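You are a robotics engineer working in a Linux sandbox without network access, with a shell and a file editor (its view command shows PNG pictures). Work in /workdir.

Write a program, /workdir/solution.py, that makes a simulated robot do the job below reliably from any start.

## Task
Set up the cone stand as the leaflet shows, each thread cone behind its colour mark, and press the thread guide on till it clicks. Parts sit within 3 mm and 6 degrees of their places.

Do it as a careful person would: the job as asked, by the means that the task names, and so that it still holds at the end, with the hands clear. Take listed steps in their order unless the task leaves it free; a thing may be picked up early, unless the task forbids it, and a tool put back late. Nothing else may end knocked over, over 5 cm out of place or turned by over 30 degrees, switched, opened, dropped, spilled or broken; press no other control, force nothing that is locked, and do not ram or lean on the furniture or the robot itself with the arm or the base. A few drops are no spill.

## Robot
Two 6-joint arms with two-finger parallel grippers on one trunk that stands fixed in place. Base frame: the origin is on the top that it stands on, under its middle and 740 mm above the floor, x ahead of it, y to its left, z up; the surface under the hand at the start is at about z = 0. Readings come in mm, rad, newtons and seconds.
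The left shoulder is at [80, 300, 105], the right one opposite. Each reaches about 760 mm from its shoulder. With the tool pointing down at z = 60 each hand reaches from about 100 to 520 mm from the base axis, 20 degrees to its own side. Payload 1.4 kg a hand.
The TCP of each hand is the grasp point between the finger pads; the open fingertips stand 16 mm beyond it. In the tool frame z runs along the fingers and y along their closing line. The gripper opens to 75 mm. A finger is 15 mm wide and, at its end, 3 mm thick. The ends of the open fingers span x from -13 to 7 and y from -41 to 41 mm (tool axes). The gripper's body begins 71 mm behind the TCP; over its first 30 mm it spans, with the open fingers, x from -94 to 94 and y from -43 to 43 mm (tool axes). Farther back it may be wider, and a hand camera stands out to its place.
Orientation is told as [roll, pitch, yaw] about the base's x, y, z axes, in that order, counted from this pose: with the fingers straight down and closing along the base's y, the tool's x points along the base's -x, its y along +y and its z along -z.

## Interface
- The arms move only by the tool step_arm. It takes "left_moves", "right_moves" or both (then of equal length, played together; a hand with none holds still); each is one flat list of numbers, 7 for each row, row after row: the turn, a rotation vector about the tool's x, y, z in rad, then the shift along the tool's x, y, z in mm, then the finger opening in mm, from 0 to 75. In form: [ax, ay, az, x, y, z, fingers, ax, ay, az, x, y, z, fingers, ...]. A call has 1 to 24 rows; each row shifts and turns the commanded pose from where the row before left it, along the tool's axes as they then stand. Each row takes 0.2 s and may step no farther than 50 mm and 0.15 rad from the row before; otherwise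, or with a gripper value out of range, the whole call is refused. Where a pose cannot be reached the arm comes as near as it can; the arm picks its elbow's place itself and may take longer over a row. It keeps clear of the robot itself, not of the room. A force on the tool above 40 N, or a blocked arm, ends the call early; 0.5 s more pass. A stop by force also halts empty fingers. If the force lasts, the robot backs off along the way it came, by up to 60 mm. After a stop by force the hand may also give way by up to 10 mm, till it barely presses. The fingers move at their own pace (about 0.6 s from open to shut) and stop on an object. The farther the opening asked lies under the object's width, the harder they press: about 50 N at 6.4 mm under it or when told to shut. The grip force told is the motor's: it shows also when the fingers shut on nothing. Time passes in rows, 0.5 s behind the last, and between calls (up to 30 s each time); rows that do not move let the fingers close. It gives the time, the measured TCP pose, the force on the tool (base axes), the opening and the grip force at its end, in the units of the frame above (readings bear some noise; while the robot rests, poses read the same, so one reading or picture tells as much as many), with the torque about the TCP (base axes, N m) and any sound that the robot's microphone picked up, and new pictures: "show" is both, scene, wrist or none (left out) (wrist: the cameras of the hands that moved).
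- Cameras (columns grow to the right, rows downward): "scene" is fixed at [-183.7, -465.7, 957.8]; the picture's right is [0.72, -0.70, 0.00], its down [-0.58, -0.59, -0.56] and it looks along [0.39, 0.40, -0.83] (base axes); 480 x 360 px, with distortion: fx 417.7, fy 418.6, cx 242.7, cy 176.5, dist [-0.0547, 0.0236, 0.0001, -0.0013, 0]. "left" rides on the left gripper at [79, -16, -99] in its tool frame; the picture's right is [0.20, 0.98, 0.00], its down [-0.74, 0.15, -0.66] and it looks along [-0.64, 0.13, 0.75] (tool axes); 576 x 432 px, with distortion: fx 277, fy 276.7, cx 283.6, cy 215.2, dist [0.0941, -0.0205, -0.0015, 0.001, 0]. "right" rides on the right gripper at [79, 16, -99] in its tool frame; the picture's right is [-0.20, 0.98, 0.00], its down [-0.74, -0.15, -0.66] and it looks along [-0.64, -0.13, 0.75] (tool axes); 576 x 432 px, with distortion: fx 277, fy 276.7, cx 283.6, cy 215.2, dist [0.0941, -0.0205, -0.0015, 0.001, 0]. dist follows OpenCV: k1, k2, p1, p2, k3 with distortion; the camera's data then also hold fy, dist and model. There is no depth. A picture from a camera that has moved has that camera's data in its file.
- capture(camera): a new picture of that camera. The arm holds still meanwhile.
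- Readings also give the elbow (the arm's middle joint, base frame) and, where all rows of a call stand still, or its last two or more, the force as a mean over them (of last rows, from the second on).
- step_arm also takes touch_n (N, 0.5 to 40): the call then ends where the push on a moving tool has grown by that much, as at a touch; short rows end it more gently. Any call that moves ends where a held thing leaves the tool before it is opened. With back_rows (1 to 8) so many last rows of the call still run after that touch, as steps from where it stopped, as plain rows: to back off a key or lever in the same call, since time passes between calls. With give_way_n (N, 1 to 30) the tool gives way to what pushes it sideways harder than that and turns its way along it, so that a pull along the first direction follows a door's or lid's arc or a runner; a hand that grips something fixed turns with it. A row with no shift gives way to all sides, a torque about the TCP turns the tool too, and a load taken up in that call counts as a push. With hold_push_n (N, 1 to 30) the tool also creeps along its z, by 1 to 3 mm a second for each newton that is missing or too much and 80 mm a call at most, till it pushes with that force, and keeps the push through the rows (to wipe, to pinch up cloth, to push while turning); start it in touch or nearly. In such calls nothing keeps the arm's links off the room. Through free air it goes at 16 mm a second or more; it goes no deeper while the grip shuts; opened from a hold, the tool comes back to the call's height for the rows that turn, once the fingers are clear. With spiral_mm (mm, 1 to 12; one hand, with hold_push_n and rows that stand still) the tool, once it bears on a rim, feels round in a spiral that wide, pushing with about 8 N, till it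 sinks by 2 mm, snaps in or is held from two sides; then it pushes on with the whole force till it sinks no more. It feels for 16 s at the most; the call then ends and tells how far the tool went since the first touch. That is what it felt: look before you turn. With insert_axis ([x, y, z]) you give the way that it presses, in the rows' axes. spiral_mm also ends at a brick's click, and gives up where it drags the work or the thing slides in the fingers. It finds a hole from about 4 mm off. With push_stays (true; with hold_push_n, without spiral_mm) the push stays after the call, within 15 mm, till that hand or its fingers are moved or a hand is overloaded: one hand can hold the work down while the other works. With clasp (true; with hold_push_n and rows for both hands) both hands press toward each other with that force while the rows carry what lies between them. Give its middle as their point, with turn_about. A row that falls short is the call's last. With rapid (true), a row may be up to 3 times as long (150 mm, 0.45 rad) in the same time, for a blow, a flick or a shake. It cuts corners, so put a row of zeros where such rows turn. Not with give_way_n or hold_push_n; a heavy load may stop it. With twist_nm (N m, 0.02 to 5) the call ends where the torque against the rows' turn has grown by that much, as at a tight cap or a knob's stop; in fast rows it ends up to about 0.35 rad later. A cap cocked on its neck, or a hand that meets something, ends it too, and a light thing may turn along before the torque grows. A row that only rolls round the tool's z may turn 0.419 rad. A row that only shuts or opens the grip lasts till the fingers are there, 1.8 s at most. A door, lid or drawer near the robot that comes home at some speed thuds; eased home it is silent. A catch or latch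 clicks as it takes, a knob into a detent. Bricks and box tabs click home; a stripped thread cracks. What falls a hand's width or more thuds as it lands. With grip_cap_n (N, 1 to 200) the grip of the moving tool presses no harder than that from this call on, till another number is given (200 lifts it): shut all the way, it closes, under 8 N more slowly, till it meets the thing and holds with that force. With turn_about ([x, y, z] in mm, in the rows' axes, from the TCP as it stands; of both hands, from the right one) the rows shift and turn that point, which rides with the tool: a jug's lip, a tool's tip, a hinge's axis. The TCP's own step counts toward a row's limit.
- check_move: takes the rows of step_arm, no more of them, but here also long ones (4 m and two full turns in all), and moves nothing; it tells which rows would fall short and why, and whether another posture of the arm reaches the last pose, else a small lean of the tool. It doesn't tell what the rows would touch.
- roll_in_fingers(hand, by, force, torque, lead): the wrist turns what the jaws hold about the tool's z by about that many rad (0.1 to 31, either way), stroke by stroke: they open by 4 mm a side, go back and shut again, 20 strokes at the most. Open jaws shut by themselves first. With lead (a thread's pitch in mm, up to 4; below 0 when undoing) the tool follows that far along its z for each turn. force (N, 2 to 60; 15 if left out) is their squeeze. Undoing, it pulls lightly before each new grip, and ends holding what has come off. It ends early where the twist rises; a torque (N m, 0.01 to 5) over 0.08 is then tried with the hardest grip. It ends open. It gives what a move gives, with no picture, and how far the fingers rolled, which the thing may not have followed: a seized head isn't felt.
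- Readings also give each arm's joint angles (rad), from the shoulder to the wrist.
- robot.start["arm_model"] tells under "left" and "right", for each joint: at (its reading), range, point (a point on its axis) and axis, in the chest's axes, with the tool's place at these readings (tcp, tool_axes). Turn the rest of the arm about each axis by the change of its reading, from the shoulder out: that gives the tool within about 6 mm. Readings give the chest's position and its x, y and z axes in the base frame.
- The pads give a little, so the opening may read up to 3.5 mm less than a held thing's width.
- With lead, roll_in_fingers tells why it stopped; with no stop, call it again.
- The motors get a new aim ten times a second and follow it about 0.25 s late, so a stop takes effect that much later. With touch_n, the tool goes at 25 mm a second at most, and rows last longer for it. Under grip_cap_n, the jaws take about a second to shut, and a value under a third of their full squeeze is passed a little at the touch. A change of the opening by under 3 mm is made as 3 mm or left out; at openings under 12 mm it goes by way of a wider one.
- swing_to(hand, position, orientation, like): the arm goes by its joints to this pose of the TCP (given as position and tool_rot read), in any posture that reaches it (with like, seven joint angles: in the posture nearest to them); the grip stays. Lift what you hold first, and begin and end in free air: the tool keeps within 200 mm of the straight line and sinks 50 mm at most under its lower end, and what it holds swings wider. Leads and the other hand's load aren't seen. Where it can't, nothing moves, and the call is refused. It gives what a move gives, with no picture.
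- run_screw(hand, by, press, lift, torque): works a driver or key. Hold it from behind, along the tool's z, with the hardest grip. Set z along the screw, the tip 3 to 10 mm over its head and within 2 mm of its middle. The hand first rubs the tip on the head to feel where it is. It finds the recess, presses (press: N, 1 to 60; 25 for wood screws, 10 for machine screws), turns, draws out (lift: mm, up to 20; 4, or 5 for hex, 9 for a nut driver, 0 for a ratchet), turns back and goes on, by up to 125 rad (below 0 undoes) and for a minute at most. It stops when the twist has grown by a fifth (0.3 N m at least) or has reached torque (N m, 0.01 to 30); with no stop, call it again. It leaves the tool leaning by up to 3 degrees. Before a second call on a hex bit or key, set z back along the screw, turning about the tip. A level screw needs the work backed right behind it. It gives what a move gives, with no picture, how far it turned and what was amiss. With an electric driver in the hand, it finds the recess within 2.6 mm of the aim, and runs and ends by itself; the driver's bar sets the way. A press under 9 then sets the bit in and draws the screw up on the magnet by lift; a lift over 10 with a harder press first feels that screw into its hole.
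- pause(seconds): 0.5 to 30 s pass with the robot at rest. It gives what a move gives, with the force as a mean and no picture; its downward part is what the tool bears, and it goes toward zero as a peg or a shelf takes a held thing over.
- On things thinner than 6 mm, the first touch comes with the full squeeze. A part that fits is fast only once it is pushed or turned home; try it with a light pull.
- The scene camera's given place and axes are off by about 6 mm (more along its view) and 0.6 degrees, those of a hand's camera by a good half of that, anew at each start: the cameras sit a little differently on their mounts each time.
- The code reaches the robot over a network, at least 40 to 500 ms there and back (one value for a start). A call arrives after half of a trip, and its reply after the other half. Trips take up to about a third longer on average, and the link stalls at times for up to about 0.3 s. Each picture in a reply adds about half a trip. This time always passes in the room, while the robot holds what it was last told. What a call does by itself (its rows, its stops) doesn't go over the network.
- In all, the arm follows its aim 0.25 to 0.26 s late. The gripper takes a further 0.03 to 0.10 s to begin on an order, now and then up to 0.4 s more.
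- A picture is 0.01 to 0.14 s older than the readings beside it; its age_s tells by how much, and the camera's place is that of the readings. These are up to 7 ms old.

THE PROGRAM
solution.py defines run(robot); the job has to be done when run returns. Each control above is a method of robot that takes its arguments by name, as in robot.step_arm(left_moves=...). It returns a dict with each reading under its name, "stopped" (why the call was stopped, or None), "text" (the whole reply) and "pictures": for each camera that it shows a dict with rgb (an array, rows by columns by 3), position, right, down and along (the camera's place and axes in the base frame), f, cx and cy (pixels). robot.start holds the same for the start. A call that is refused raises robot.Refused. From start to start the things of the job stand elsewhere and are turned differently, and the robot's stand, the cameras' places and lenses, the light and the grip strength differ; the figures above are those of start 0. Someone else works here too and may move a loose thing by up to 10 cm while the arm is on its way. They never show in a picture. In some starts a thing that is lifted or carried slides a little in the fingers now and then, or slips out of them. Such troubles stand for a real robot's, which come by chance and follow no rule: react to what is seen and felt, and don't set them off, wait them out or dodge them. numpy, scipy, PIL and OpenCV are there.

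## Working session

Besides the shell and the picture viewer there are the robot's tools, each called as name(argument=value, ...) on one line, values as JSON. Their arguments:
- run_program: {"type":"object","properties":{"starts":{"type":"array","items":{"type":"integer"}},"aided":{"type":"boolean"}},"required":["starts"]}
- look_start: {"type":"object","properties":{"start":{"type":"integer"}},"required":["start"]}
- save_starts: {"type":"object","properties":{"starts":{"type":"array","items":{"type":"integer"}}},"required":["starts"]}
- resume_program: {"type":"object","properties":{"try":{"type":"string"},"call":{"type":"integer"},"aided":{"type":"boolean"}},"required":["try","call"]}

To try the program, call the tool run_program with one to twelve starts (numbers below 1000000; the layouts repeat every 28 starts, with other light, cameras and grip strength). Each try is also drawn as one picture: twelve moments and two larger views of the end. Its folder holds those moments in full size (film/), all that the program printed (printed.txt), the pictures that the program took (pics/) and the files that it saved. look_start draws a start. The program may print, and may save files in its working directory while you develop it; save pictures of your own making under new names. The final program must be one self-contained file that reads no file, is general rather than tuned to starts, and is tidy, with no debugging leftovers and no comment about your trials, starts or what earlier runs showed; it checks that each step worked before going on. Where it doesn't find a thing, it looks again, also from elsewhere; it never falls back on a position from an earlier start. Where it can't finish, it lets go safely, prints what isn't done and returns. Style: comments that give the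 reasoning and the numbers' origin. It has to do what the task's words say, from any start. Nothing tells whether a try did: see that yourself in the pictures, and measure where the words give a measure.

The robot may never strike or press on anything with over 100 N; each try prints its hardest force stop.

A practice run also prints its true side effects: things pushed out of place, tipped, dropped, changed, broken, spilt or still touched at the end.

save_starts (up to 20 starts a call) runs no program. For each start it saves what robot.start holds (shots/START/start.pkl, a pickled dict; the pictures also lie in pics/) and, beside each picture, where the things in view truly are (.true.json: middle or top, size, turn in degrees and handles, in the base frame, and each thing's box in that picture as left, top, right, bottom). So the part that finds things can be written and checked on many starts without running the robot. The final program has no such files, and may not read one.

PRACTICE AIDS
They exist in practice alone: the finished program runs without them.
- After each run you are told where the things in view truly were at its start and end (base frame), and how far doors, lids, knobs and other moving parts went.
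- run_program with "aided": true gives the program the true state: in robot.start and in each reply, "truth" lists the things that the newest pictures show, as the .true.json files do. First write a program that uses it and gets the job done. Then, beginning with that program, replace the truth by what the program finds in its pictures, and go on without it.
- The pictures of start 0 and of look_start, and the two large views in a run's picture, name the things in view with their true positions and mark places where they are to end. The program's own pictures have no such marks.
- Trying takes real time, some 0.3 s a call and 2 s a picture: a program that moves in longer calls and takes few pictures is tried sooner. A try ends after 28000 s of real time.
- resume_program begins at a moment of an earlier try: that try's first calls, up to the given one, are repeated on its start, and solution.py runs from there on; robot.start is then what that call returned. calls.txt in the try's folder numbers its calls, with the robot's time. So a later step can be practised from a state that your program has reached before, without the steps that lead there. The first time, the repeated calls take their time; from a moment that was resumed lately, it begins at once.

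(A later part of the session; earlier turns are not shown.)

```bash
cd /workdir; cat src/a_geometry.py src/b_arm.py
```

```text
"""Sets up the cone stand in the leaflet's order: felt pads, cone holders, thread cones, mast, thread guide.

The joint readings are degrees off, so the arms first calibrate themselves on what their cameras see. Things are
located by fitting their outlines to the hand cameras' pictures. Every move is planned against convex shapes of all
known things; a part that no single grip can bring to its place goes by way of the table. Before a part goes on, it
and the stand are measured in the same pictures, which cancels what is left of the arm's error.

Units are mm, rad and N. Sizes of things and of the hand were measured in pictures unless a comment says otherwise.
"""
from collections import namedtuple
from itertools import islice, permutations

import cv2
import numpy as np
from scipy.linalg import block_diag
from scipy.optimize import least_squares
from scipy.spatial import ConvexHull
from scipy.spatial.transform import Rotation

DEG = np.pi / 180
X, Y, UP = np.eye(3)
HERE = np.eye(4)


class Trouble(Exception):
    """A step did not work out as expected."""


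# ---------------------------------------------------------------- poses (4 x 4; leading axes broadcast)

def turn(vector):
    vector = np.asarray(vector, float)
    return Rotation.from_rotvec(vector.reshape(-1, 3)).as_matrix().reshape(vector.shape + (3,))


def pose(place=(0, 0, 0), matrix=np.eye(3)):
    place = np.asarray(place, float)
    result = np.zeros(np.broadcast_shapes(place.shape[:-1], matrix.shape[:-2]) + (4, 4))
    result[..., :3, :3], result[..., :3, 3], result[..., 3, 3] = matrix, place, 1
    return result


def about(axis, angle, place=(0, 0, 0)):
    return pose(place, turn(np.multiply.outer(angle, axis)))


def inverse(p):
    back = np.swapaxes(p[..., :3, :3], -1, -2)
    return pose(-(back @ p[..., :3, 3:])[..., 0], back)


def apply(p, points):
    points = np.asarray(points, float)
    if points.ndim == 1:
        return p[..., :3, :3] @ points + p[..., :3, 3]
    return points @ np.swapaxes(p[..., :3, :3], -1, -2) + p[..., None, :3, 3]


def shifted(p, by):
    return pose(p[..., :3, 3] + by, p[..., :3, :3])


def nudged(p, step):
    """The pose moved by step = (turn, shift), both along its own axes."""
    return p @ pose(step[..., 3:], turn(step[..., :3]))


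def step_between(a, b):
    """The step with nudged(a, step) == b."""
    d = inverse(a) @ b
    vector = Rotation.from_matrix(d[..., :3, :3].reshape(-1, 3, 3)).as_rotvec()
    return np.concatenate([vector.reshape(d.shape[:-2] + (3,)), d[..., :3, 3]], -1)


def between(a, b, count):
    """`count` poses on the straight way from a to b, the last being b."""
    return nudged(a, np.outer(np.arange(1, count + 1) / count, step_between(a, b)))


def where(p):
    return p[..., :3, 3]


def yaw_of(p):
    return np.arctan2(p[..., 1, 0], p[..., 0, 0])


def lean_of(p):
    return np.arccos(np.clip(p[..., 2, 2], -1, 1))


def norm(v):
    return np.sqrt((v * v).sum(-1))


def unit(v):
    return v / np.maximum(norm(v), 1e-9)[..., None]


def spread(degrees, mm):
    """Covariance of a step, from the standard deviations of its turn and shift."""
    return np.diag(np.r_[np.ones(3) * degrees * DEG, np.ones(3) * mm] ** 2)


def carried(offset):
    """Turns a step of a pose p into the same motion as a step of p @ offset."""
    back = offset[:3, :3].T
    return np.block([[back, np.zeros((3, 3))], [back @ np.cross(np.eye(3), offset[:3, 3]).T, back]])


def circle(count):
    return np.arange(count) * 2 * np.pi / count


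def grid(*axes):
    return np.stack(np.meshgrid(*axes, indexing="ij"), -1).reshape(-1, len(axes)).astype(float)


# ---------------------------------------------------------------- convex solids (as sets of corner points)

def block(width, depth, *heights):
    return grid((-width / 2, width / 2), (-depth / 2, depth / 2), heights)


def lathe(*profile, count=32):
    """Rings about z; the profile lists (radius, height)."""
    a = circle(count)
    return np.vstack([np.c_[r * np.cos(a), r * np.sin(a), np.full(count, z)] for r, z in profile])


def rounded(width, depth, radius, *heights):
    ring = apply(about(UP, np.pi / 32), lathe(*[(radius, z) for z in heights]))
    ring[:, :2] += np.sign(ring[:, :2]) * (width / 2 - radius, depth / 2 - radius)
    return ring


def along_x(points):
    return points[:, [2, 0, 1]]


# The widest gap between two convex solids along any direction is a lower bound of their distance. These directions
# (the six axes first) are some 10 degrees apart, which gives away a few mm at most.
COMPASS = np.vstack([np.eye(3), -np.eye(3)] + [lathe((np.cos(e), np.sin(e)), count=int(48 * np.cos(e)))
                                               for e in np.arange(-80, 81, 10) * DEG]).astype(np.float32)
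FAR = 45.0     # gaps wider than this are all alike


class Obstacles:
    """Convex solids; those in `grown` count as 12 mm larger all round."""

    def __init__(self, solids, grown=()):
        self.extent = np.array([(s @ COMPASS.T).max(0) for s in (*solids, *grown)], np.float32)
        self.extent[len(solids):] += 12

    def gap(self, bodies):
        """The least gap to any of the bodies, for each of their poses; a body is [pose, corner, xyz]."""
        least = np.full(len(bodies[0]), FAR, np.float32)
        for body in bodies:
            body = body.astype(np.float32)
            rough = (np.c_[body.min(1), -body.max(1)][:, None] - self.extent[:, :6]).max(2)
            n, m = np.nonzero(rough < least[:, None])
            rows, index = np.unique(n, return_inverse=True)
            near = np.full((len(rows), len(COMPASS)), np.inf, np.float32)
            for corner in body[rows].swapaxes(0, 1):
                np.minimum(near, corner @ COMPASS.T, out=near)
            np.minimum.at(least, n, (near[index] - self.extent[m]).max(1))
        return least


# ---------------------------------------------------------------- the arms

DOWNWARD = pose(matrix=np.diag([-1.0, 1.0, -1.0]))    # the tool pose from which roll, pitch and yaw are counted
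JOINTS = [0, 1, 3, 4, 5, 6]                           # the third of the seven readings is a fixed joint
WIDE_OPEN = 75.0


def aimed(yaw, tilt):
    """A tool with a level closing line, its fingers tilted from straight down toward the heading `yaw`."""
    return about(UP, yaw) @ about(Y, -tilt) @ DOWNWARD


def finger_solids(opening):
    """Tip and root of each wedge-shaped finger, in tool axes."""
    waist = [(7.1, 7.45, -11.1), (7.1, 0, -11.1), (-28.5, 0.7, -11.1)]
    tip = np.array([(7, 0, 16), (7, 2.73, 16), (-5.1, 0, 16), (-5.1, 2.73, 16)] + waist)
    root = np.array(waist + [(7.3, 26.8, -58), (7.3, 0, -58), (-72.7, 4.7, -58)])
    return [(s + Y * opening / 2) * (1, side, 1) for side in (1, -1) for s in (tip, root)]


class Chain:
    """An arm's kinematics in closed form: a turntable, three parallel pitch joints and two crossing wrist joints.

    Points in the arm's upright plane are complex numbers (radius - i height), so a pitch is a multiplication.
    """

    def __init__(self, model, chest):
        points = apply(chest, np.array(model["point"])[JOINTS])
        axes = unit(np.array(model["axis"])[JOINTS]) @ chest[:3, :3].T
        tool = chest @ pose(model["tcp"], Rotation.from_matrix(np.transpose(model["tool_axes"])).as_matrix())
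        wrist = points[5] + axes[5] * ((points[4] - points[5]) @ axes[5])
        self.foot = points[0] * (1, 1, 0)
        ahead, nose = np.cross(axes[1], UP), np.cross(tool[:3, 2], axes[1])
        sense = np.sign((axes * [UP, axes[1], axes[1], axes[1], -nose, tool[:3, 2]]).sum(1))    # the arms are mirrored
        flat = (np.vstack([points[1:4], wrist]) - self.foot) @ (ahead - 1j * UP)
        self.shoulder, self.upper, self.fore = flat[0], abs(flat[1] - flat[0]), abs(flat[2] - flat[1])
        self.hand = (flat[3] - flat[2]) / (unit(nose) @ (ahead - 1j * UP))
        self.wrist = apply(inverse(tool), wrist)
        self.limits = np.sort(sense * (np.array(model["range"]).T - model["at"])[:, JOINTS], 0) + self.angles(tool)
        self.limits[0, 2] = 0.3    # a straighter elbow adds no reach worth having and can't be steered finely

    def frames(self, q):
        """Poses of the upper arm, forearm, wrist motor and tool."""
        frame = about(UP, q[..., 0], self.foot)
        frames = []
        for k, link in enumerate((self.shoulder, self.upper, self.fore)):
            frame = frame @ about(Y, q[..., k + 1], (link.real, 0, -link.imag))
            frames.append(frame)
        frame = frame @ about(-X, q[..., 4], (self.hand.real, 0, -self.hand.imag)) @ about(-UP, q[..., 5])
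        return frames + [frame @ DOWNWARD @ pose(-self.wrist)]

    def tool(self, q):
        return self.frames(q)[3]

    def outreach(self, q):
        """How far out the wrist is from the turntable's axis."""
        links = np.exp(1j * np.cumsum(q[..., 1:4], -1)) @ (self.upper, self.fore, self.hand)
        return (self.shoulder + links).real

    def angles(self, tool):
        """Joint angles with the elbow up; out of reach, the elbow comes out straight, which is past its limit."""
        w = apply(tool, self.wrist) - self.foot
        heading = np.arctan2(w[..., 1], w[..., 0])
        m = about(UP, -heading) @ tool @ DOWNWARD
        pitch = np.arctan2(m[..., 0, 2], m[..., 2, 2])
        span = norm(w[..., :2]) - 1j * w[..., 2] - self.shoulder - self.hand * np.exp(1j * pitch)
        elbow = np.arccos(np.clip((abs(span) ** 2 - self.upper ** 2 - self.fore ** 2)
                                  / (2 * self.upper * self.fore), -1, 1))
        shoulder = np.angle(span) - np.angle(self.upper + self.fore * np.exp(1j * elbow))
        return np.stack([heading, shoulder, elbow, pitch - shoulder - elbow, np.arcsin(np.clip(m[..., 1, 2], -1, 1)),
                         -np.arctan2(m[..., 1, 0], m[..., 1, 1])], -1)


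# The palm with its racks, the wrist behind it and the camera with its stalk; all but the racks are grown by 4 mm.
def palm_solids(sign):
    camera = grid((62, 100), (-20 - 16 * sign, 20 - 16 * sign), (-124, -81))
    stalk = np.vstack([camera[camera[:, 2] < -100], grid((-30,), (-12, 12), (-150, -118))])
    return [grid((-99, 10), (-52, 52), (-58, -90)), lathe((36, -90), (36, -200), count=8) - 44 * X, camera, stalk]


LINKS = [grid((115, 295), (-40, 40), (-35, 35)), grid((-35, 280), (-35, 35), (-35, 55)),
         np.vstack([grid((-35, 60), (-38, 38), (35,)), grid((-35, 104), (-38, 38), (-45, -110))])]
HAND_MASS = np.array([-40.0, 0, -100])     # about the middle of the gripper's body

# What an arm's readings may be off by (standard deviations): joint zeros, sag of four joints for 300 mm of lever,
# the arm's footing, and the camera's mount once that is measured against the fingers.
ERROR_SIZES = np.r_[[3 * DEG] * 6, [0.5 * DEG] * 4, [0.3 * DEG] * 3, [2.0] * 3, [0.2 * DEG] * 3, [0.6] * 3]
STIFFNESS = np.array([80, 80, 80, 10, 10, 10]) * 1000.0    # of the joints, N mm / rad, from lag against force
FINGERTIP = np.array([7.0, 0, 16])         # the lowest corner of fingers that tilt forward
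PINCH = np.array([2.0, 0, 10])             # about where the fingers meet the parts
FIRM_PUSH, HARDEST_PUSH = 30, 36           # push fits take up to 30 N, and the arm stops itself at 40
DEAD_BAND = 7.0                            # by how much a command may turn back before the tool follows
TOUCH = 10.0                               # friction alone seldom shows as that much in a slow, straight move
ROW_MM, ROW_RAD = 35.0, 0.12               # well inside the longest row allowed


class Arm:
    """One arm. All poses that go in and out are true poses, as far as `errors` tells them from the readings."""

    def __init__(self, robot, side):
        start = robot.start
        self.robot, self.side, self.sign = robot, side, 1 if side == "left" else -1
        self.chain = Chain(start["arm_model"][side], pose(start["chest position"], np.transpose(start["chest axes"])))
        self.palm = palm_solids(self.sign)
        self.errors = np.zeros(len(ERROR_SIZES))
        self.opening = WIDE_OPEN
        self.load, self.grip = None, None       # the thing held, and how
        self.heard = ""
        self.note(start)
        self.mount = self.given_mount = inverse(self.reading) @ camera_of(start["pictures"][side])
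        self.mount_support = 0.5                # a fit of the fingers must be better than this to count

    def note(self, reply):
        angles = reply[self.side + "_tool_rot"]
        self.reading = pose(reply[self.side + "_position"], Rotation.from_euler("xyz", angles).as_matrix()) @ DOWNWARD
        self.width, self.reply = reply[self.side + "_opening"], reply
        self.heard += str(reply.get("heard", ""))
        return reply

    @property
    def holding(self):
        return self.width > 1.5 and self.reply[self.side + "_gripper_force"] > 1

    def slack(self, q, errors):
        """True minus read joint angles."""
        frames = self.chain.frames(q)
        mass = apply(frames[3], HAND_MASS)
        pivots = [(where(f), f[..., :3, 1]) for f in frames[:3]]
        pivots.append((apply(frames[3], self.chain.wrist), frames[2][..., :3, 0]))
        levers = np.stack([np.cross(mass - point, axis)[..., 2] for point, axis in pivots], -1)
        result = np.zeros_like(q) + errors[:6]
        result[..., 1:5] += errors[6:10] * levers / 300
        return result

    def footing(self, errors):
        return nudged(pose(self.chain.foot), errors[10:16]) @ pose(-self.chain.foot)

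    def true_angles(self, reading, errors):
        q = self.chain.angles(reading)
        return q + self.slack(q, errors)

    def true_camera(self, reading, errors):
        return self.footing(errors) @ self.chain.tool(self.true_angles(reading, errors)) @ nudged(self.mount, errors[16:])

    @property
    def q(self):
        return self.true_angles(self.reading, self.errors)

    @property
    def tool(self):
        return self.tool_at(self.q)

    @property
    def camera(self):
        return self.true_camera(self.reading, self.errors)

    def tool_at(self, q):
        return self.footing(self.errors) @ self.chain.tool(q)

    def angles_for(self, tool):
        return self.chain.angles(inverse(self.footing(self.errors)) @ tool)

    def room(self, q):
        """How far the joints stay from their limits, both as they are and as they are read.

        A wrist within 55 mm of the turntable's axis counts as a limit: past it, the arm may come out turned about.
        """
        low, high = self.chain.limits + np.sort([np.zeros(6), self.errors[:6]], 0)[::-1]
        return np.minimum(np.minimum(q - low, high - q).min(-1), (self.chain.outreach(q) - 55) / self.chain.fore)

    def strain(self, tool, margin=0.025):
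        """A cost for the posture at these tool poses; infinite where they are out of reach."""
        q = self.angles_for(tool)
        room = self.room(q)
        cost = np.maximum(0, 1 - room / 0.2) ** 2 + 4 * np.maximum(0, 1 - room / 0.07) ** 2
        cost += 0.2 * q[..., 4] ** 2 + 0.05 * q[..., 5] ** 2
        return np.where(room > margin, cost, np.inf)

    def drawn_in(self, heading, radius):
        """A tool pose over the table's things, close to the arm's foot, from which the camera sees them well."""
        return about(UP, heading, self.chain.foot) @ shifted(aimed(0, 17 * DEG), (radius, 0, 125 + 0.35 * radius))

    def bodies(self, q, opening=None, loaded=True):
        """The solids of the fingers, hand, links and load, at these joint angles."""
        frames = [self.footing(self.errors) @ f for f in self.chain.frames(q)]
        hand = finger_solids(self.width if opening is None else opening) + self.palm
        if loaded and self.load:
            hand = hand + [apply(inverse(self.grip.tool), s) for s in self.load.kind.solids]
        return [apply(frames[3], s) for s in hand] + [apply(f, s) for f, s in zip(frames, LINKS)]

    def load_gap(self, q):
        """How far the load stays from the arm's own upper arm and forearm."""
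        frames = self.chain.frames(q)
        load = frames[3] @ inverse(self.grip.tool)
        return np.min([Obstacles([link]).gap([apply(inverse(frame) @ load, s) for s in self.load.kind.solids])
                       for frame, link in zip(frames, LINKS[:2])], 0)

    def steps_along(self, path):
        """Rows through these joint angles.

        They are steps from the present reading. So whatever the soft joints lag behind their command is kept, and
        each move makes up for what the one before fell short.
        """
        read = path - self.slack(path - self.errors[:6], self.errors)
        poses = np.concatenate([self.reading[None], self.chain.tool(read)])
        steps = []
        for a, b in zip(poses, poses[1:]):
            step = step_between(a, b)
            part = np.concatenate([a[None], between(a, b, int(max(norm(step[:3]) / ROW_RAD, norm(step[3:]) / ROW_MM)) + 1)])
            steps += list(step_between(part[:-1], part[1:]))
        return steps

    def play(self, steps, **options):
        """Sends steps as rows; returns why they were stopped, if they were."""
        for first in range(0, len(steps), 24):
            rows = [float(v) for step in steps[first:first + 24] for v in (*step, self.opening)]
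            if self.note(self.robot.step_arm(**{self.side + "_moves": rows}, **options))["stopped"]:
                break
        return self.reply["stopped"]

    def follow(self, path, **options):
        """Goes through these joint angles; tells whether a touch that was asked for ended that early."""
        for _ in range(12):
            stopped = self.play(self.steps_along(path), **options)
            if not stopped or (options and "left the tool" not in stopped):
                return bool(stopped)
            # Felt that gives way is at times taken for lost. Then the fingers still press on it.
            if "left the tool" not in stopped or not self.holding:
                break
            path = path[norm(path - self.q).argmin():]
        raise Trouble(f"the {self.side} arm {stopped}")

    def slide(self, goal, pace=12.0, **options):
        """Goes straight to a tool pose, `pace` mm a row."""
        step = step_between(self.tool, goal)
        count = int((norm(step[3:]) + 150 * norm(step[:3])) / pace) + 1
        return self.follow(self.angles_for(between(self.tool, goal, count)), **options)

    def approach(self, goal, way, within=1.0):
        """Comes to a tool pose along the direction `way`; returns how far short of it the hand was held up.

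        A joint at rest sticks and then jumps, but one that keeps going one way keeps a steady lag. So the rest of
        the way is halved again and again, and each step makes up for the one before.
        """
        lost = 0.0
        for _ in range(10):
            miss = where(goal) - where(self.tool)
            rest = miss @ way
            if rest < -2 or (rest < 1.5 and norm(miss - rest * way) < within):
                break
            aim = shifted(goal, -max(0, rest / 2 - 2) * way)
            stopped = self.slide(aim, 3.5, touch_n=TOUCH)
            lost += DEAD_BAND if stopped else (where(aim) - where(self.tool)) @ way
            if lost > 1.9 * DEAD_BAND:
                return (where(goal) - where(self.tool)) @ way
        return 0.0

    def sink(self, depth, force=TOUCH):
        """Goes straight down from where the tool is, till it bears on something; returns how far it got."""
        goal = shifted(self.tool, -depth * UP)
        for _ in range(12):       # friction may hold the tool back or pass for a touch, but not twice at one place
            before = where(self.tool)[2]
            self.slide(shifted(self.tool, (where(goal)[2] - before) * UP), 4.0, touch_n=force)
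            if before - where(self.tool)[2] < 2 or where(self.tool)[2] < where(goal)[2] + 4:
                break
        return depth - (where(self.tool) - where(goal))[2]

    def yielding(self, q):
        """How far each joint gives way, for each newton with which the fingertips press straight down."""
        heights = apply(self.tool_at(q[..., None, :] + 1e-4 * np.eye(7, 6, -1)), FINGERTIP)[..., 2]
        return (heights[..., :1] - heights[..., 1:]) / 1e-4 / STIFFNESS

    def press(self, done):
        """Presses down on what the fingertips touch, 3 N more at a time, till done() holds; then eases off.

        A command that merely went down would also push sideways, since the wrist is softer than the arm. So each
        joint's command goes ahead by just what that joint will give way.
        """
        ramp = self.chain.tool(self.chain.angles(self.reading) + np.outer(np.arange(HARDEST_PUSH + 1), self.yielding(self.q)))
        for level in range(3, HARDEST_PUSH + 1, 3):
            if self.play(step_between(ramp[level - 3:level], ramp[level - 2:level + 1])):
                raise Trouble(f"the {self.side} arm {self.reply['stopped']}")
            force = np.array(self.reply[self.side + "_force"])
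            if done() or force[2] > HARDEST_PUSH - 3 or force[2] < 0.6 * level - 4 or norm(force[:2]) > 8:
                break
        self.play(step_between(ramp[level:0:-1], ramp[level - 1::-1]))

    def fingers(self, opening, **options):
        self.opening = float(min(opening, WIDE_OPEN))
        self.play([np.zeros(6)] * 3, **options)


def camera_of(picture):
    axes = np.transpose([picture["right"], picture["down"], picture["along"]])
    return pose(picture["position"], Rotation.from_matrix(axes).as_matrix())
```

```bash
cd /workdir; cat src/c_vision.py
```

```text
# ---------------------------------------------------------------- pictures and outline fitting

FAINTEST = 0.02            # contrast of the faintest edge that counts; grain and wood figure stay under it
BLEED = 0.45               # pixels by which a bright ground eats into the outline of a dark part
EITHER = (0, 0, 0)         # the tone of bare metal, which may be lighter or darker than what is behind it

# Colours are told by three sums of log R, G, B: brightness, blue over red, green over both. Counted from those of
# the table's wood in the same picture, they don't depend on exposure or cast, and the last two not on shade either.
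HUE_AXES = np.array([[1 / 3, -1, -0.5], [1 / 3, 0, 1], [1 / 3, 1, -0.5]], np.float32)
WOOD_HUE = (-0.52, 0.045)
LOOKS = {"dark": ((-0.65, 0.46, -0.06), (1.1, 0.3, 0.15)),       # middle and spread
         "pale": ((0.4, 0.37, -0.03), (0.8, 0.22, 0.15)),
         "metal": ((0.0, 0.3, -0.045), (2.0, 0.33, 0.06)),
         "timber": ((0.3, 0.09, 0.04), (2.0, 0.16, 0.04)),
         "yellow": ((-0.37, -1.24, 0.56), (1.5, 0.6, 0.35)),
         "green": ((-0.55, 0.62, 0.53), (1.5, 0.45, 0.3)),
         "red": ((-0.8, -0.77, -0.65), (1.5, 0.5, 0.4)),
         "blue": ((-0.58, 1.35, -0.15), (1.5, 0.55, 0.3))}


def ahead_of_lens(c, near=8.0):
    """A convex solid in camera coordinates, cut off just in front of the lens."""
    front = c[:, 2] > near
    if front.all() or not front.any():
        return c[front]
    a, b = c[front][:, None], c[~front][None]
    cut = a + (b - a) * ((a[..., 2] - near) / (a[..., 2] - b[..., 2] + 1e-9))[..., None]
    return np.vstack([c[front], cut.reshape(-1, 3)])


def silhouette(c, step):
    """Points on the outline of a convex solid, `step` rad apart, and the outline's direction there."""
    c = ahead_of_lens(c)
    if len(c) < 3:
        return np.zeros((0, 3)), np.zeros((0, 3))
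    hull = cv2.convexHull((1000 * c[:, :2] / c[:, 2:]).astype(np.float32), returnPoints=False).ravel()
    a, b = c[hull], c[np.roll(hull, -1)]
    ends = np.r_[0, np.cumsum(norm(unit(a) - unit(b)) + 1e-9)]
    count = max(8, int(ends[-1] / step))
    at = (np.arange(count) + 0.5) * ends[-1] / count
    k = np.searchsorted(ends, at) - 1
    t = (at - ends[k]) / (ends[k + 1] - ends[k])
    t = t * norm(a)[k] / (t * norm(a)[k] + (1 - t) * norm(b)[k])
    return a[k] + (b - a)[k] * t[:, None], unit(b - a)[k]


class View:
    """A picture, the camera pose believed for it, and the part of it that the robot itself does not cover."""

    def __init__(self, picture, camera):
        self.camera = camera
        self.rgb = cv2.GaussianBlur(np.asarray(picture["rgb"], np.float32), (0, 0), 0.6)
        self.size = np.array(self.rgb.shape[1::-1])
        self.focal = np.array([picture["f"], picture.get("fy", picture["f"])], float)
        self.centre = np.array([picture["cx"], picture["cy"]], float)
        self.dist = np.array(picture.get("dist", np.zeros(5)), float)
        self.free = np.zeros(self.rgb.shape[:2], np.uint8)
        self.free[4:-4, 4:-4] = 1

    def pixels(self, c):
        n = c[..., :2] / np.maximum(c[..., 2:], 1.0)
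        x, y = n[..., 0], n[..., 1]
        k1, k2, p1, p2, k3 = self.dist
        r = np.minimum(x * x + y * y, 2.0)     # the polynomial holds only as far as the picture's corners
        radial = 1 + r * (k1 + r * (k2 + r * k3))
        bent = np.stack([x * radial + 2 * p1 * x * y + p2 * (r + 2 * x * x),
                         y * radial + 2 * p2 * x * y + p1 * (r + 2 * y * y)], -1)
        return bent * self.focal + self.centre

    def local(self, points):
        return apply(inverse(self.camera), points)

    def lookup(self, image, c):
        """An image's values at points in camera coordinates; those at its corner for points behind the lens."""
        p = (np.clip(self.pixels(c), 0, self.size - 1) * (c[..., 2:] > 9)).round().astype(int)
        return image[p[..., 1], p[..., 0]]

    def colours(self, pixels):
        p = pixels.astype(np.float32)
        return cv2.remap(self.rgb, p[..., 0], p[..., 1], cv2.INTER_LINEAR, borderMode=cv2.BORDER_REPLICATE)

    def likeness(self, look):
        """An image of how much each pixel has a look (see LOOKS): +1 fully, -1 not at all, 0 where the robot is."""
        hues = cv2.GaussianBlur(np.log(self.rgb + 8) @ HUE_AXES, (0, 0), 1.0)
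        sample = hues[::3, ::3][self.free[::3, ::3] > 0]
        wood = sample[(np.abs(sample[:, 1:] - WOOD_HUE) < (0.25, 0.12)).all(1)]
        reference = np.median(wood, 0) if len(wood) > 200 else np.r_[np.median(sample[:, 0]), WOOD_HUE]
        middle, width = LOOKS[look]
        return np.clip(3 * (1 - norm((hues - reference - middle) / width)), -1, 1) * self.free

    def blot(self, image, solids, margin):
        """Clears the image where these solids show, and `margin` pixels round them."""
        for solid in solids:
            rim = silhouette(self.local(solid), 0.03)[0]
            if len(rim):
                polygon = np.clip(self.pixels(rim), -3000, 3000).round().astype(np.int32)
                cv2.fillPoly(image, [polygon], 0)
                cv2.polylines(image, [polygon], True, 0, 2 * margin)
        return image


class Outline:
    """The outline of a convex solid or face. `tone` weighs R, G, B so that the inside is the higher.

    `greyer` adds the ratio of blue to red, which tells grey things from wood and ignores their shadows and ribs.
    """

    def __init__(self, points, tone, weight=1.0, keep=None, facing=None, greyer=0.0, mirror=False):
        self.points, self.weight = points, weight
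        self.tone = np.r_[np.divide(tone, np.abs(tone).sum() or 1), greyer]
        self.keep = keep          # picks, from points and the eye in the thing's axes, those on real edges
        self.facing = facing      # a face shows only from the side of this normal
        self.mirror = mirror      # and a mirroring one stands out only when it is turned up, to the light

    def shows(self, place, eye):
        return self.facing is None or (unit(eye - self.points.mean(0)) @ self.facing > 0.15
                                       and (not self.mirror or place[2, :3] @ self.facing > 0.7))


def hidden(points, eye, screens):
    """Which points are behind a screen, or before one that looks the same. A screen is (faces, pose, alike)."""
    result = np.zeros(len(points), bool)
    for faces, place, alike in screens:
        normals = faces[:, :3] @ place[:3, :3].T
        outside = normals @ (eye - where(place)) + faces[:, 3]
        rate = (points - eye) @ normals.T
        t = -outside / np.where(np.abs(rate) < 1e-9, 1e-9, rate)
        leave = np.minimum(np.where(rate >= 0, t, np.inf).min(1), np.inf if alike else 1 - 4 / norm(points - eye))
        result |= np.where(rate < 0, t, 0).max(1) < leave
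    return result


class Edges:
    """Points on a thing's outlines, as one view should show them."""

    def __init__(self, view, outlines, place, screens=()):
        to_camera = inverse(view.camera) @ place
        back = inverse(to_camera)
        eye, rows = where(back), [np.zeros((0, 11))]
        for line in outlines:
            if line.shows(place, eye):
                c, along = silhouette(apply(to_camera, line.points), 4 / view.focal[0])
                keep = line.keep(apply(back, c), eye) if line.keep and len(c) else np.ones(len(c), bool)
                rows.append(np.c_[c, along, np.tile([*line.tone, line.weight], (len(c), 1))][keep])
        rows = np.vstack(rows)
        rows = rows[view.lookup(view.free, rows[:, :3]) > 0]
        rows = rows[~hidden(apply(view.camera, rows[:, :3]), where(view.camera), screens)]
        c = rows[:, :3]
        self.view, self.tone, self.weight, self.pixels = view, rows[:, 6:10], rows[:, 10], view.pixels(c)
        self.tangent = unit(view.pixels(c + 0.1 * rows[:, 3:6]) - self.pixels)
        self.outward = self.tangent[:, ::-1] * (1, -1)
        per_mm = np.stack([((view.pixels(c + 0.05 * axis) - self.pixels) * self.outward).sum(1) / 0.05
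                           for axis in to_camera[:3, :3].T], 1)
        self.slopes = np.c_[np.cross(apply(back, c), per_mm), per_mm]    # outward pixels per unit of a step

    def consensus(self, contrast, roughness, reach):
        """How far out each edge lies if the whole outline is shifted to where it fits best.

        That is where it meets the most contrast, and where no edges of the ground run on into it.
        """
        shifts = grid(*[np.arange(-reach, reach + 1)] * 2)
        shifts = shifts[norm(shifts) <= reach]
        strength = np.tanh(cv2.GaussianBlur(contrast, (5, 1), 1.0).clip(0) / (3 * FAINTEST)) - np.tanh(roughness / (3 * FAINTEST))
        outs = self.outward @ shifts.T
        score = self.weight @ np.take_along_axis(strength, outs.round().astype(int) + reach, 1) / self.weight.sum()
        return outs[:, (score - 0.15 * (norm(shifts) / reach) ** 2).argmax(), None]

    def measure(self, reach, whole=False):
        """How far out each edge truly lies (pixels), and whether one was found within reach.

        Matching the outline as a `whole` first keeps a thin thing's one side from being taken for its other.
        """
        if not len(self.pixels):
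            return np.zeros(0), np.zeros(0, bool)
        s = np.arange(-reach - 2, reach + 3.0)
        across = self.pixels[:, None] + s[None, :, None] * self.outward[:, None]
        colours = sum(self.view.colours(across + k * self.tangent[:, None]) for k in (-1.2, 0, 1.2)) / 3
        grey = np.log((colours[..., 2] + 8) / (colours[..., 0] + 8)) * colours.mean((1, 2))[:, None]
        change, level = colours[:, :-2] - colours[:, 2:], (colours[:, :-2] + colours[:, 2:]).mean(2) + 30
        fall = np.where(self.tone[:, :3].any(1)[:, None], np.einsum("nsc,nc->ns", change, self.tone[:, :3]),
                        np.abs(change).mean(2)) + self.tone[:, 3:] * (grey[:, :-2] - grey[:, 2:])
        contrast = (fall / level)[:, 1:-1]
        peak = (fall[:, 1:-1] >= fall[:, :-2]) & (fall[:, 1:-1] > fall[:, 2:]) & (contrast > FAINTEST)
        odd = s[2:-2] / reach
        if whole:
            inside = across[:, 2:-2] - 3 * self.outward[:, None]
            one, other = (self.view.colours(inside + k * self.tangent[:, None]) for k in (-1.5, 1.5))
            roughness = np.abs(one - other).mean(2) / ((one + other).mean(2) + 30)
            odd = (s[2:-2] - self.consensus(contrast, roughness, reach)) / 3
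        merit = peak * (np.abs(odd) < 2) * np.sqrt(np.clip(contrast, 0, 0.3)) * np.exp(-0.5 * odd ** 2)
        k, n = merit.argmax(1) + 1, np.arange(len(fall))
        before, at, after = fall[n, k - 1], fall[n, k], fall[n, k + 1]
        fraction = 0.5 * (before - after) / np.minimum(before - 2 * at + after, -1e-6)
        return s[k + 1] + np.clip(fraction, -0.5, 0.5) + BLEED * (self.tone[:, 0] * self.tone[:, 3] < 0), merit.max(1) > 0


class Thing:
    """A kind of thing at a pose that is known to within the covariance `doubt`."""

    def __init__(self, kind, place, doubt=None, seat=None):
        self.kind, self.place, self.doubt = kind, place, doubt
        self.seat = seat                      # for a part that is mounted, its pose on the base
        self.shown, self.count = 0, 0         # how many of its outline points a fit sought, and found in place
        self.support = 0.0                    # the share of those found

    @property
    def convincing(self):
        """Whether a fit found the thing. A base that is off along its length would still meet its long edges."""
        return self.count >= 20 and self.support > (0.66 if self.kind.name == "base" and self.shown > 150 else 0.5)

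    def solids(self):
        return [apply(self.place, s) for s in self.kind.solids]


VIEW_DOUBT = spread(0.3, 2.0)      # how far two calibrated views may disagree about a thing
SWELL = 0.25                       # pixels by which blur may widen or narrow a thing; so size tells little of distance


def fit(views, things, others=(), reaches=(9, 6, 3, 2), whole=0):
    """Refines some things' poses on their edges and returns them as new things, in the first view's frame.

    A thing with a seat rides on the first thing, and counts toward its support. Each further view may be a little
    off as a whole; what it then tells is how the things lie to each other. The first `whole` rounds match outlines
    as a whole.
    """
    count, pivot = len(things), things[0].place
    riding = np.array([t.seat is not None for t in things])
    guesses = [t.place if t.seat is None else t.seat for t in things] + [pivot] * len(views[1:])
    doubts = [t.doubt for t in things] + [VIEW_DOUBT] * len(views[1:])
    prior, poses = np.linalg.inv(block_diag(*doubts, SWELL ** 2 * np.eye(count * len(views)))), np.array(guesses)

    def places():
        return np.where(riding[:, None, None], poses[0] @ poses[:count], poses[:count])

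    for number, reach in enumerate(reaches):
        slopes, columns, now = [], [], places()
        for v, view in enumerate(views):
            shift = poses[count + v - 1] @ inverse(pivot) if v else HERE
            scene = [(t.kind, shift @ p) for t, p in [*zip(things, now), *((t, t.place) for t in others)]]
            for k, (kind, place) in enumerate(scene[:count]):
                edges = Edges(view, kind.outlines, place, kind.screens(view, place, scene[:k] + scene[k + 1:]))
                slope = np.zeros((len(edges.weight), len(poses), 6))
                slope[:, k] = edges.slopes * (1, 1, not kind.round, 1, 1, 1)
                if riding[k]:
                    slope[:, 0] = edges.slopes @ carried(poses[k])
                if v:
                    slope[:, count + v - 1] = edges.slopes @ carried(inverse(pivot) @ now[k])
                slopes.append(slope.reshape(-1, 6 * len(poses)))
                columns.append((*edges.measure(reach, number < whole), edges.weight, np.full(len(slope), k)))
        slope = np.c_[np.vstack(slopes), block_diag(*[np.ones((len(s), 1)) for s in slopes])]
        offset, seen, weight, owner = map(np.concatenate, zip(*columns))
        step, drift = np.zeros(len(prior)), np.r_[step_between(np.array(guesses), poses).ravel(), np.zeros(len(slopes))]
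        for scale in reach * np.array([1.0, 0.5, 0.3, 0.22, 0.22]):
            trust = seen * weight / (1 + ((offset - slope @ step) / scale) ** 2) ** 2
            trust = trust / (0.5 + 0.15 * reach) ** 2     # neighbouring points err together
            information = (slope.T * trust) @ slope + prior
            step = np.linalg.solve(information, (slope.T * trust) @ offset - prior @ drift)
        poses = nudged(poses, step[:6 * len(poses)].reshape(-1, 6))
    met, doubt = seen & (np.abs(offset - slope @ step) < 0.9), np.linalg.inv(information)
    results = [Thing(t.kind, place, doubt[6 * k:6 * k + 6, 6 * k:6 * k + 6]) for k, (t, place) in enumerate(zip(things, places()))]
    for k, result in enumerate(results):
        mine = (owner == k) | (riding[owner] & (k == 0))
        result.shown, result.count = mine.sum(), (met & mine).sum()
        result.support = weight[met & mine].sum() / max(weight[mine].sum(), 1e-9)
    return results


def clearest(views, corners, count):
    """The indices of those views that show the most of some points, from nearest."""
    merits = np.array([v.lookup(v.free, v.local(corners)).mean() / norm(corners.mean(0) - where(v.camera)) for v in views])
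    return [k for k in np.argsort(-merits)[:count] if merits[k] > 0.4 * merits.max()]


def sweep(views, images, kind, stances, spots, apart):
    """Rough poses, best first, at which the images (+1 like the kind, -1 unlike, 0 unknown) show its shape.

    Poses at one spot differ by the angle `apart` at least.
    """
    scores, pitch = np.zeros((len(stances), len(spots))), kind.pitch
    cells = np.unique((spots / (10 * pitch)).round(), axis=0, return_inverse=True)[1].ravel()
    shapes = [(core, 1 / len(kind.cores)) for core in kind.cores] + [(hole, -0.25) for hole in kind.holes]
    for cell in range(cells.max(initial=-1) + 1):      # the outline hardly changes within a cell
        near = cells == cell
        places = shifted(stances, spots[near].mean(0))
        chosen = clearest(views, apply(places[::7], np.vstack(kind.cores)).reshape(-1, 3), 3)
        for view, image in ((views[v], images[v]) for v in chosen):
            shifts = ((spots[near] - spots[near].mean(0)) @ view.camera[:3, :3])[:, None]
            for k, to_camera in enumerate(inverse(view.camera) @ places):
                for shape, weight in shapes:
                    rim, along = silhouette(apply(to_camera, shape), 2.5 * pitch / norm(where(to_camera)))
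                    if len(rim):
                        out = 0.8 * pitch * unit(np.cross(along, rim))
                        contrast = view.lookup(image, rim - out + shifts) - view.lookup(image, rim + out + shifts)
                        scores[k, near] += weight * contrast.mean(1) / (len(chosen) + 0.5)
    while scores.size and scores.max() > 0.1:
        k, n = np.unravel_index(scores.argmax(), scores.shape)
        yield shifted(stances[k], spots[n])
        similar = norm(step_between(stances[k], stances)[:, :3]) < apart
        scores[np.ix_(similar, norm(spots - spots[n]) < 4 * pitch)] = 0
```

```bash
cd /workdir; cat src/d_things.py
```

```text
# ---------------------------------------------------------------- the things (origin: middle of the underside)

DARK = (-1, -1, -1)
SIDE_TILTS = (-120, -105, -90, -75, -60, -45, -30, 60, 75, 90, 105, 120)      # of grips for a part that has fallen over


class Kind:
    """What all things of one kind share.

    `solids` are kept clear of; the first `flat` of them are supports that lie on the table and hide nothing.
    `cores` have the kind's `look` and `holes` don't; they serve to find it, in steps of `pitch` mm.
    `outlines` serve to measure it. `stances` are the ways in which it may rest, at about one of the `levels`.
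    `turns` map it onto itself. `lookalikes` don't, but give it much the same outline; each comes with the share of
    its outline by which it must fit better, to make up for being less likely.
    """

    def __init__(self, name, look, solids, outlines, cores=None, holes=(), flat=0, stances=(HERE,), levels=(0,),
                 turns=1, lookalikes=(), pitch=4.0):
        self.name, self.look, self.solids, self.outlines, self.levels = name, look, solids, outlines, levels
        self.cores, self.holes, self.flat, self.pitch = solids[:1] if cores is None else cores, holes, flat, pitch
        self.stances, self.turns, self.round = np.array(stances), about(UP, circle(turns)), turns > 4
        self.lookalikes = lookalikes
        self.faces = [np.unique(ConvexHull(s).equations.round(3), axis=0) for s in solids[flat:]]
        corners = np.vstack(self.cores)
        self.middle = (corners.min(0) + corners.max(0)) / 2
        self.radius = norm(np.vstack(solids) - self.middle).max()

    def screens(self, view, place, others):
        """What may hide this thing's outlines: its own solids (shrunk by 1 mm) and others near the line of sight."""
        result = [(faces + (0, 0, 0, 1.0), place, False) for faces in self.faces]
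        sight = apply(place, self.middle) - where(view.camera)
        for kind, other in others:
            to = apply(other, kind.middle) - where(view.camera)
            if norm(unit(to) - unit(sight)) < 1.2 * (kind.radius / norm(to) + self.radius / norm(sight)):
                result += [(faces - (0, 0, 0, 1.5), other, kind.look == self.look == "dark") for faces in kind.faces]
        return result

    def headed(self, stance):
        """A stance in all the headings that look different: 15 degrees apart, or 5 if a core is long."""
        poses = about(UP, circle(24 if np.ptp(np.vstack(self.cores), axis=0).max() < 120 else 72)) @ stance
        alike = [k for k, p in enumerate(poses) if k and norm(step_between(p, stance @ self.turns)[:, :3]).min() < 0.01]
        return poses[:min(alike, default=None)]

    def nearest(self, place, other):
        """Of the poses that look like `place`, the one that is turned least from `other`."""
        if self.round:
            return place @ about(UP, yaw_of(inverse(place) @ other))
        alike = place @ self.turns
        return alike[norm(step_between(alike, other)[:, :3]).argmin()]


class Grip:
    """A way to hold a part: the tool's pose in the part's axes, and the part's width between the fingers."""

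    def __init__(self, spot, tool, touch, width, cost=0.0):
        self.tool = pose(spot) @ tool @ pose(np.negative(touch))     # `touch`, in tool axes, meets the part's `spot`
        self.width, self.cost = width, cost


class Part(Kind):
    """A kind of thing that the robot handles.

    `depth`: how far it slides onto its seat. `squeeze`: the grip force. `play`: how much wider the fingers open.
    `shut` is the opening asked for in a grip, and `held` the part's shape then. `steep`: how much a flat hand harms.
    """

    def __init__(self, *args, grips, depth, squeeze, play, steep=1.0, levels=(5,), **options):
        super().__init__(*args, levels=levels, **options)
        self.depth, self.squeeze, self.play, self.steep, self.shut, self.held = depth, squeeze, play, steep, 0, self
        tools = np.array([g.tool for g in grips])
        gaps = Obstacles(self.solids).gap([apply(tools, s) for s in palm_solids(1) + palm_solids(-1)])
        self.grips = [g for g, gap in zip(grips, gaps) if gap > 3]


def lying(angle, height, length):
    """The stance of a round part on its side."""
    return about(Y, angle * DEG, (0, 0, height)) @ pose((0, 0, -length / 2))


def slanted(height, touch, width, tilts, yaw=0.0, cost=0.0):
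    return [Grip(height * UP, aimed(yaw, t * DEG), touch, width, cost) for t in tilts]


def pad():
    """The fingertips' lowest corner stays 2 mm over the pad's underside, and 2.5 mm to the side of its middle.

    Felt gives way in the grip and turns oval; 10 mm of that make some 4 N, which is ample for a few grams.
    """
    grips = [Grip((-2.5, 0, 2), aimed(0, t * DEG), FINGERTIP, 59) for t in (5, 12, 18, 24, 30, 36)]
    solid, rim = lathe((29.5, 0), (29.5, 8), count=24), lathe((29.5, 0.7), (29.5, 7.3))
    part = Part("felt pad", "dark", [solid], [Outline(rim, DARK, greyer=1.5)], turns=24, levels=(15, 4), grips=grips,
                depth=72, squeeze=12, play=10)
    part.shut = 49
    oval = (1, part.shut / 59, 1)
    part.held = Kind(part.name, "dark", [solid * oval], turns=24,
                     outlines=[Outline(rim * oval, DARK, greyer=1.5), Outline(lathe((3.5, 8)) * oval, DARK, 2, facing=UP)])
    return part


def holder():
    """Its eight fins make a ragged outline, which therefore counts less than its round foot and bore."""
    whole = lathe((18, 0), (18, 2.5), (14.2, 36), (12, 42))
    outlines = [Outline(whole, DARK, keep=lambda p, eye: p[:, 2] < 4, greyer=2),
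                Outline(whole, DARK, 0.5, keep=lambda p, eye: p[:, 2] >= 4, greyer=2),
                Outline(lathe((3.27, 42.7)), DARK, facing=UP), Outline(lathe((3.27, 0)), DARK, facing=-UP)]
    # The last ones keep the camera and palm just off the table both where it lies and where it stands, either end up.
    grips = slanted(22, (1, 0, 9), 32, (0, 10, 18, 25, 32, 40, 48, *SIDE_TILTS))
    grips += slanted(30, (1, 0, 10), 31, (55,), cost=0.5) + slanted(20, (1, 0, 9), 32, (-135,))
    return Part("cone holder", "dark", [lathe((18, 0), (14.5, 36), (12.3, 42), count=16)], outlines, turns=24,
                stances=(HERE, lying(95, 16, 42)), lookalikes=[(about(X, np.pi, 42 * UP), 0.1)],
                grips=grips, depth=64, squeeze=30, play=16)


THREADS = {"yellow": (0.5, 0.5, -1), "green": (-1, 1, 0), "red": (1, -1, 0), "blue": (-1, 0, 1)}    # their tones


def cone(colour):
    thread = ((27, 7.5), (20.8, 89.2), (19.6, 95))
    outlines = [Outline(lathe(*thread), THREADS[colour], keep=lambda p, eye: p[:, 2] < 92),
                Outline(lathe((9.8, 106)), DARK, facing=UP),
                Outline(lathe((14.15, 95), (12.1, 106)), (0, 0, 1), keep=lambda p, eye: p[:, 2] > 96)]
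    solids = [lathe((27, 0), *thread, count=16), lathe((14.15, 95), (12.1, 106), count=12)]
    grips = slanted(74, (1, 0, 8), 44, (-45, -30, 0, 10, 18, 25, 32, 40, 48)) + slanted(66, (1, 0, 9), 45, (14, 20), cost=0.5)
    grips += slanted(55, (1, 0, 8), 47, (45, *SIDE_TILTS), cost=0.5)
    return Part(colour + " thread cone", colour, solids, outlines, cores=[lathe(*thread, count=16)], turns=24,
                stances=(HERE, lying(94.3, 23.5, 106)), pitch=5.5, grips=grips, depth=64, squeeze=40, play=14)


MAST_LENGTH = 196.0


def mast():
    """Both ends are chamfered and look alike, but the guide clicks only on the one that was uppermost in the tray."""
    bar = block(14, 8, 0, MAST_LENGTH)
    outlines = [Outline(np.vstack([block(14, 8, 2, MAST_LENGTH - 2), block(12, 6, 0, MAST_LENGTH)]), EITHER)]
    outlines += [Outline(block(14, 0, 2, MAST_LENGTH - 2) + 4 * side, EITHER, 2, facing=side, mirror=True) for side in (Y, -Y)]
    grips = [g for height, cost in ((183, 0), (165, 0.02), (135, 0.1)) for yaw, width in ((0, 8), (np.pi / 2, 14))
             for g in slanted(height, (0, 0, 6), width, (10, 20, 30, 40, 50, 60, 75, 90), yaw, cost)]
    # Where it lies flat, the fingertips' lowest corner comes within 1 mm of the table.
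    grips += [Grip((0, 3, height), aimed(np.pi / 2, t * DEG), (7 if t > 90 else -5.1, 0, 16), 14, 0.6)
              for height in (184, 160, 130, 98, 66, 36, 12) for t in (53, 60, 68, 78, 90, 105, 120, 132)]
    return Part("mast", "metal", [bar], outlines, turns=2, pitch=3.0, grips=grips, depth=28, squeeze=40, play=18, steep=0.2,
                stances=[about(X, np.pi / 2, (0, MAST_LENGTH / 2, 4))], levels=(4, 18))


HUB_TOP = 26.5


def guide():
    """It is held by its rod, beside the hub: so the hand may lean any way, as it must to reach the mast's top."""
    hub, height = block(23.5, 19.45, 0, HUB_TOP), 21.6
    rods = [along_x(lathe((2, a), (2, b), count=8)) + height * UP for a, b in ((-140, -70), (-70, -12), (12, 70), (70, 140))]
    eyelets = [block(12, 3, 9, 20) + u * X for u in SPINDLES]
    rod = along_x(lathe((2.2, -140), (2.2, 140), count=12)) + height * UP
    outlines = [Outline(hub, DARK, greyer=1.5), Outline(rod, EITHER, keep=lambda p, eye: np.abs(p[:, 0]) > 16, greyer=3)]
    grips = [Grip((25, 0, height), about(X, lean * DEG) @ aimed(0, tilt * DEG), (1, 0, 10), 4,
                  max(0, abs(lean) - 45) / 30 + tilt / 100)
             for lean in (-90, -75, -60, -48, -36, -24, -12, 0, 12, 24, 36, 48, 60, 75, 90) for tilt in (0, 16, 30)]
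    # For a mast that is too near one arm and too far from the other: a grip between the eyelets, pointing at the hub.
    grips += [Grip((-95, 0, height), about(X, lean * DEG) @ aimed(0, 50 * DEG), (1, 0, 10), 4, 2.5) for lean in range(-60, 61, 20)]
    rolls = about(X, circle(4), HUB_TOP / 2 * UP) @ pose(-HUB_TOP / 2 * UP)      # only the rod's place tells them apart
    return Part("thread guide", "dark", [hub] + rods + eyelets, outlines, turns=2, pitch=3.0, grips=grips, depth=18,
                squeeze=50, play=12, steep=0, stances=(HERE, shifted(rolls[1], -3.5 * UP), rolls[2]),
                lookalikes=[(roll, 0.02) for roll in rolls[1:]])


SPINDLES = (-132, -54, 54, 132)       # along the base's x; the colour marks lie on their -y side
PLATE_TOP, SOCKET_TOP, SPINDLE_TOP = 12.0, 39.6, 84.0


def marks():
    return [block(31.8, 10.85, PLATE_TOP) + (u, -38.4, 0) for u in SPINDLES]


def base(colours=None):
    """Each mark shows best in the channel that its colour lacks; until the colours are read, all channels count."""
    plate, socket = rounded(343.4, 95.6, 16.4, 2.6, 11.3), block(23.55, 19.5, PLATE_TOP, SOCKET_TOP)
    spindles = [lathe((3, PLATE_TOP), (3, 81), (1.3, SPINDLE_TOP), count=12) + u * X for u in SPINDLES]
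    lacks = {"yellow": (0, 0, -1), "green": (-1, 0, 0), "red": (0, -1, 0), "blue": (-1, 0, 0)}
    outlines = [Outline(plate, (-0.4, 0, 1), 0.7, keep=lambda p, eye: p[:, 2] > 10.5),
                Outline(rounded(343.7, 95.25, 16.4, 3.1, 11.6), (-0.7, 0, 1), 0.2, keep=lambda p, eye: p[:, 2] < 5),
                Outline(socket, DARK), Outline(block(14.2, 8.2, SOCKET_TOP), DARK, facing=UP)]
    outlines += [Outline(m, lacks[colours[k]] if colours else DARK) for k, m in enumerate(marks())]
    outlines += [Outline(s, EITHER, 0.3) for s in spindles]
    return Kind("base", "pale", [block(344, 96, 0, PLATE_TOP), socket] + spindles, outlines, [plate],
                [socket] + marks(), flat=1, pitch=6.0)


BOARD_TOP = 8.0


def board(name, width, depth, pegs, turns):
    """A wooden tray. The edges of its top are the ones to see: on the far side as outline, on the near side as ridge."""
    slab = block(width, depth, 0, BOARD_TOP)
    outlines = [Outline(block(width, depth, BOARD_TOP + 0.3), (0, 1, 0))]
    return Kind(name, "timber", [slab] + pegs, outlines, flat=1, turns=turns, pitch=7.0)


# The pad tray has a 3 x 3 grid of places, 76 mm apart: four pads on pedestals, four bare pegs, the mast's socket.
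PAD_PLACES = np.array([(-76, -76, 15), (0, -76, 15), (76, -76, 15), (-76, 0, 15)], float)
BARE_PEGS = np.array([(0, 0, 0), (76, 0, 0), (-76, 76, 0), (0, 76, 0)], float)
MAST_PLACE = np.array([76, 76, BOARD_TOP])


def tray():
    pegs = [lathe((2.7, BOARD_TOP), (2.7, 25), count=8) + (x, y, 0) for x, y, _ in (*PAD_PLACES, *BARE_PEGS)]
    return board("pad tray", 224, 224, pegs + [block(24, 20, 0, 26) + MAST_PLACE], 1)


def full_tray():
    """The tray with its pads on: their pattern is easy to find, and it tells which way round the tray lies."""
    pads = [PAD.outlines[0].points + p for p in PAD_PLACES]
    solids = TRAY.solids[:1] + [PAD.solids[0] + p for p in PAD_PLACES] + [MAST.solids[0] + MAST_PLACE]
    return Kind("pad tray", "dark", solids, TRAY.outlines + [Outline(p, DARK, greyer=1.5) for p in pads], pads, flat=1, pitch=8.0)


def leaflet():
    """An A3 sheet that leans back by 27 degrees; the origin is the middle of its lower edge."""
    sheet = np.array([(x, y, z) for x, z in ((0, 0), (134, 265)) for y in (-210, 210)], float)
    lower = np.minimum(sheet, (50.6, 999, 100))
    return Kind("leaflet", "pale", [np.vstack([sheet, sheet[:2] + 193 * X])],
                [Outline(sheet, (-0.5, 0, 1), keep=lambda p, eye: p[:, 2] < 60)], [lower], pitch=12.0)


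PAD, HOLDER, MAST, GUIDE = pad(), holder(), mast(), guide()
CONES = {colour: cone(colour) for colour in THREADS}
TRAY = tray()
FULL_TRAY, LEAFLET = full_tray(), leaflet()
CONE_TRAY = board("cone tray", 190, 190, [], 4)
REST = board("guide rest", 90, 56, [block(14, 8, BOARD_TOP, 27)], 2)
```

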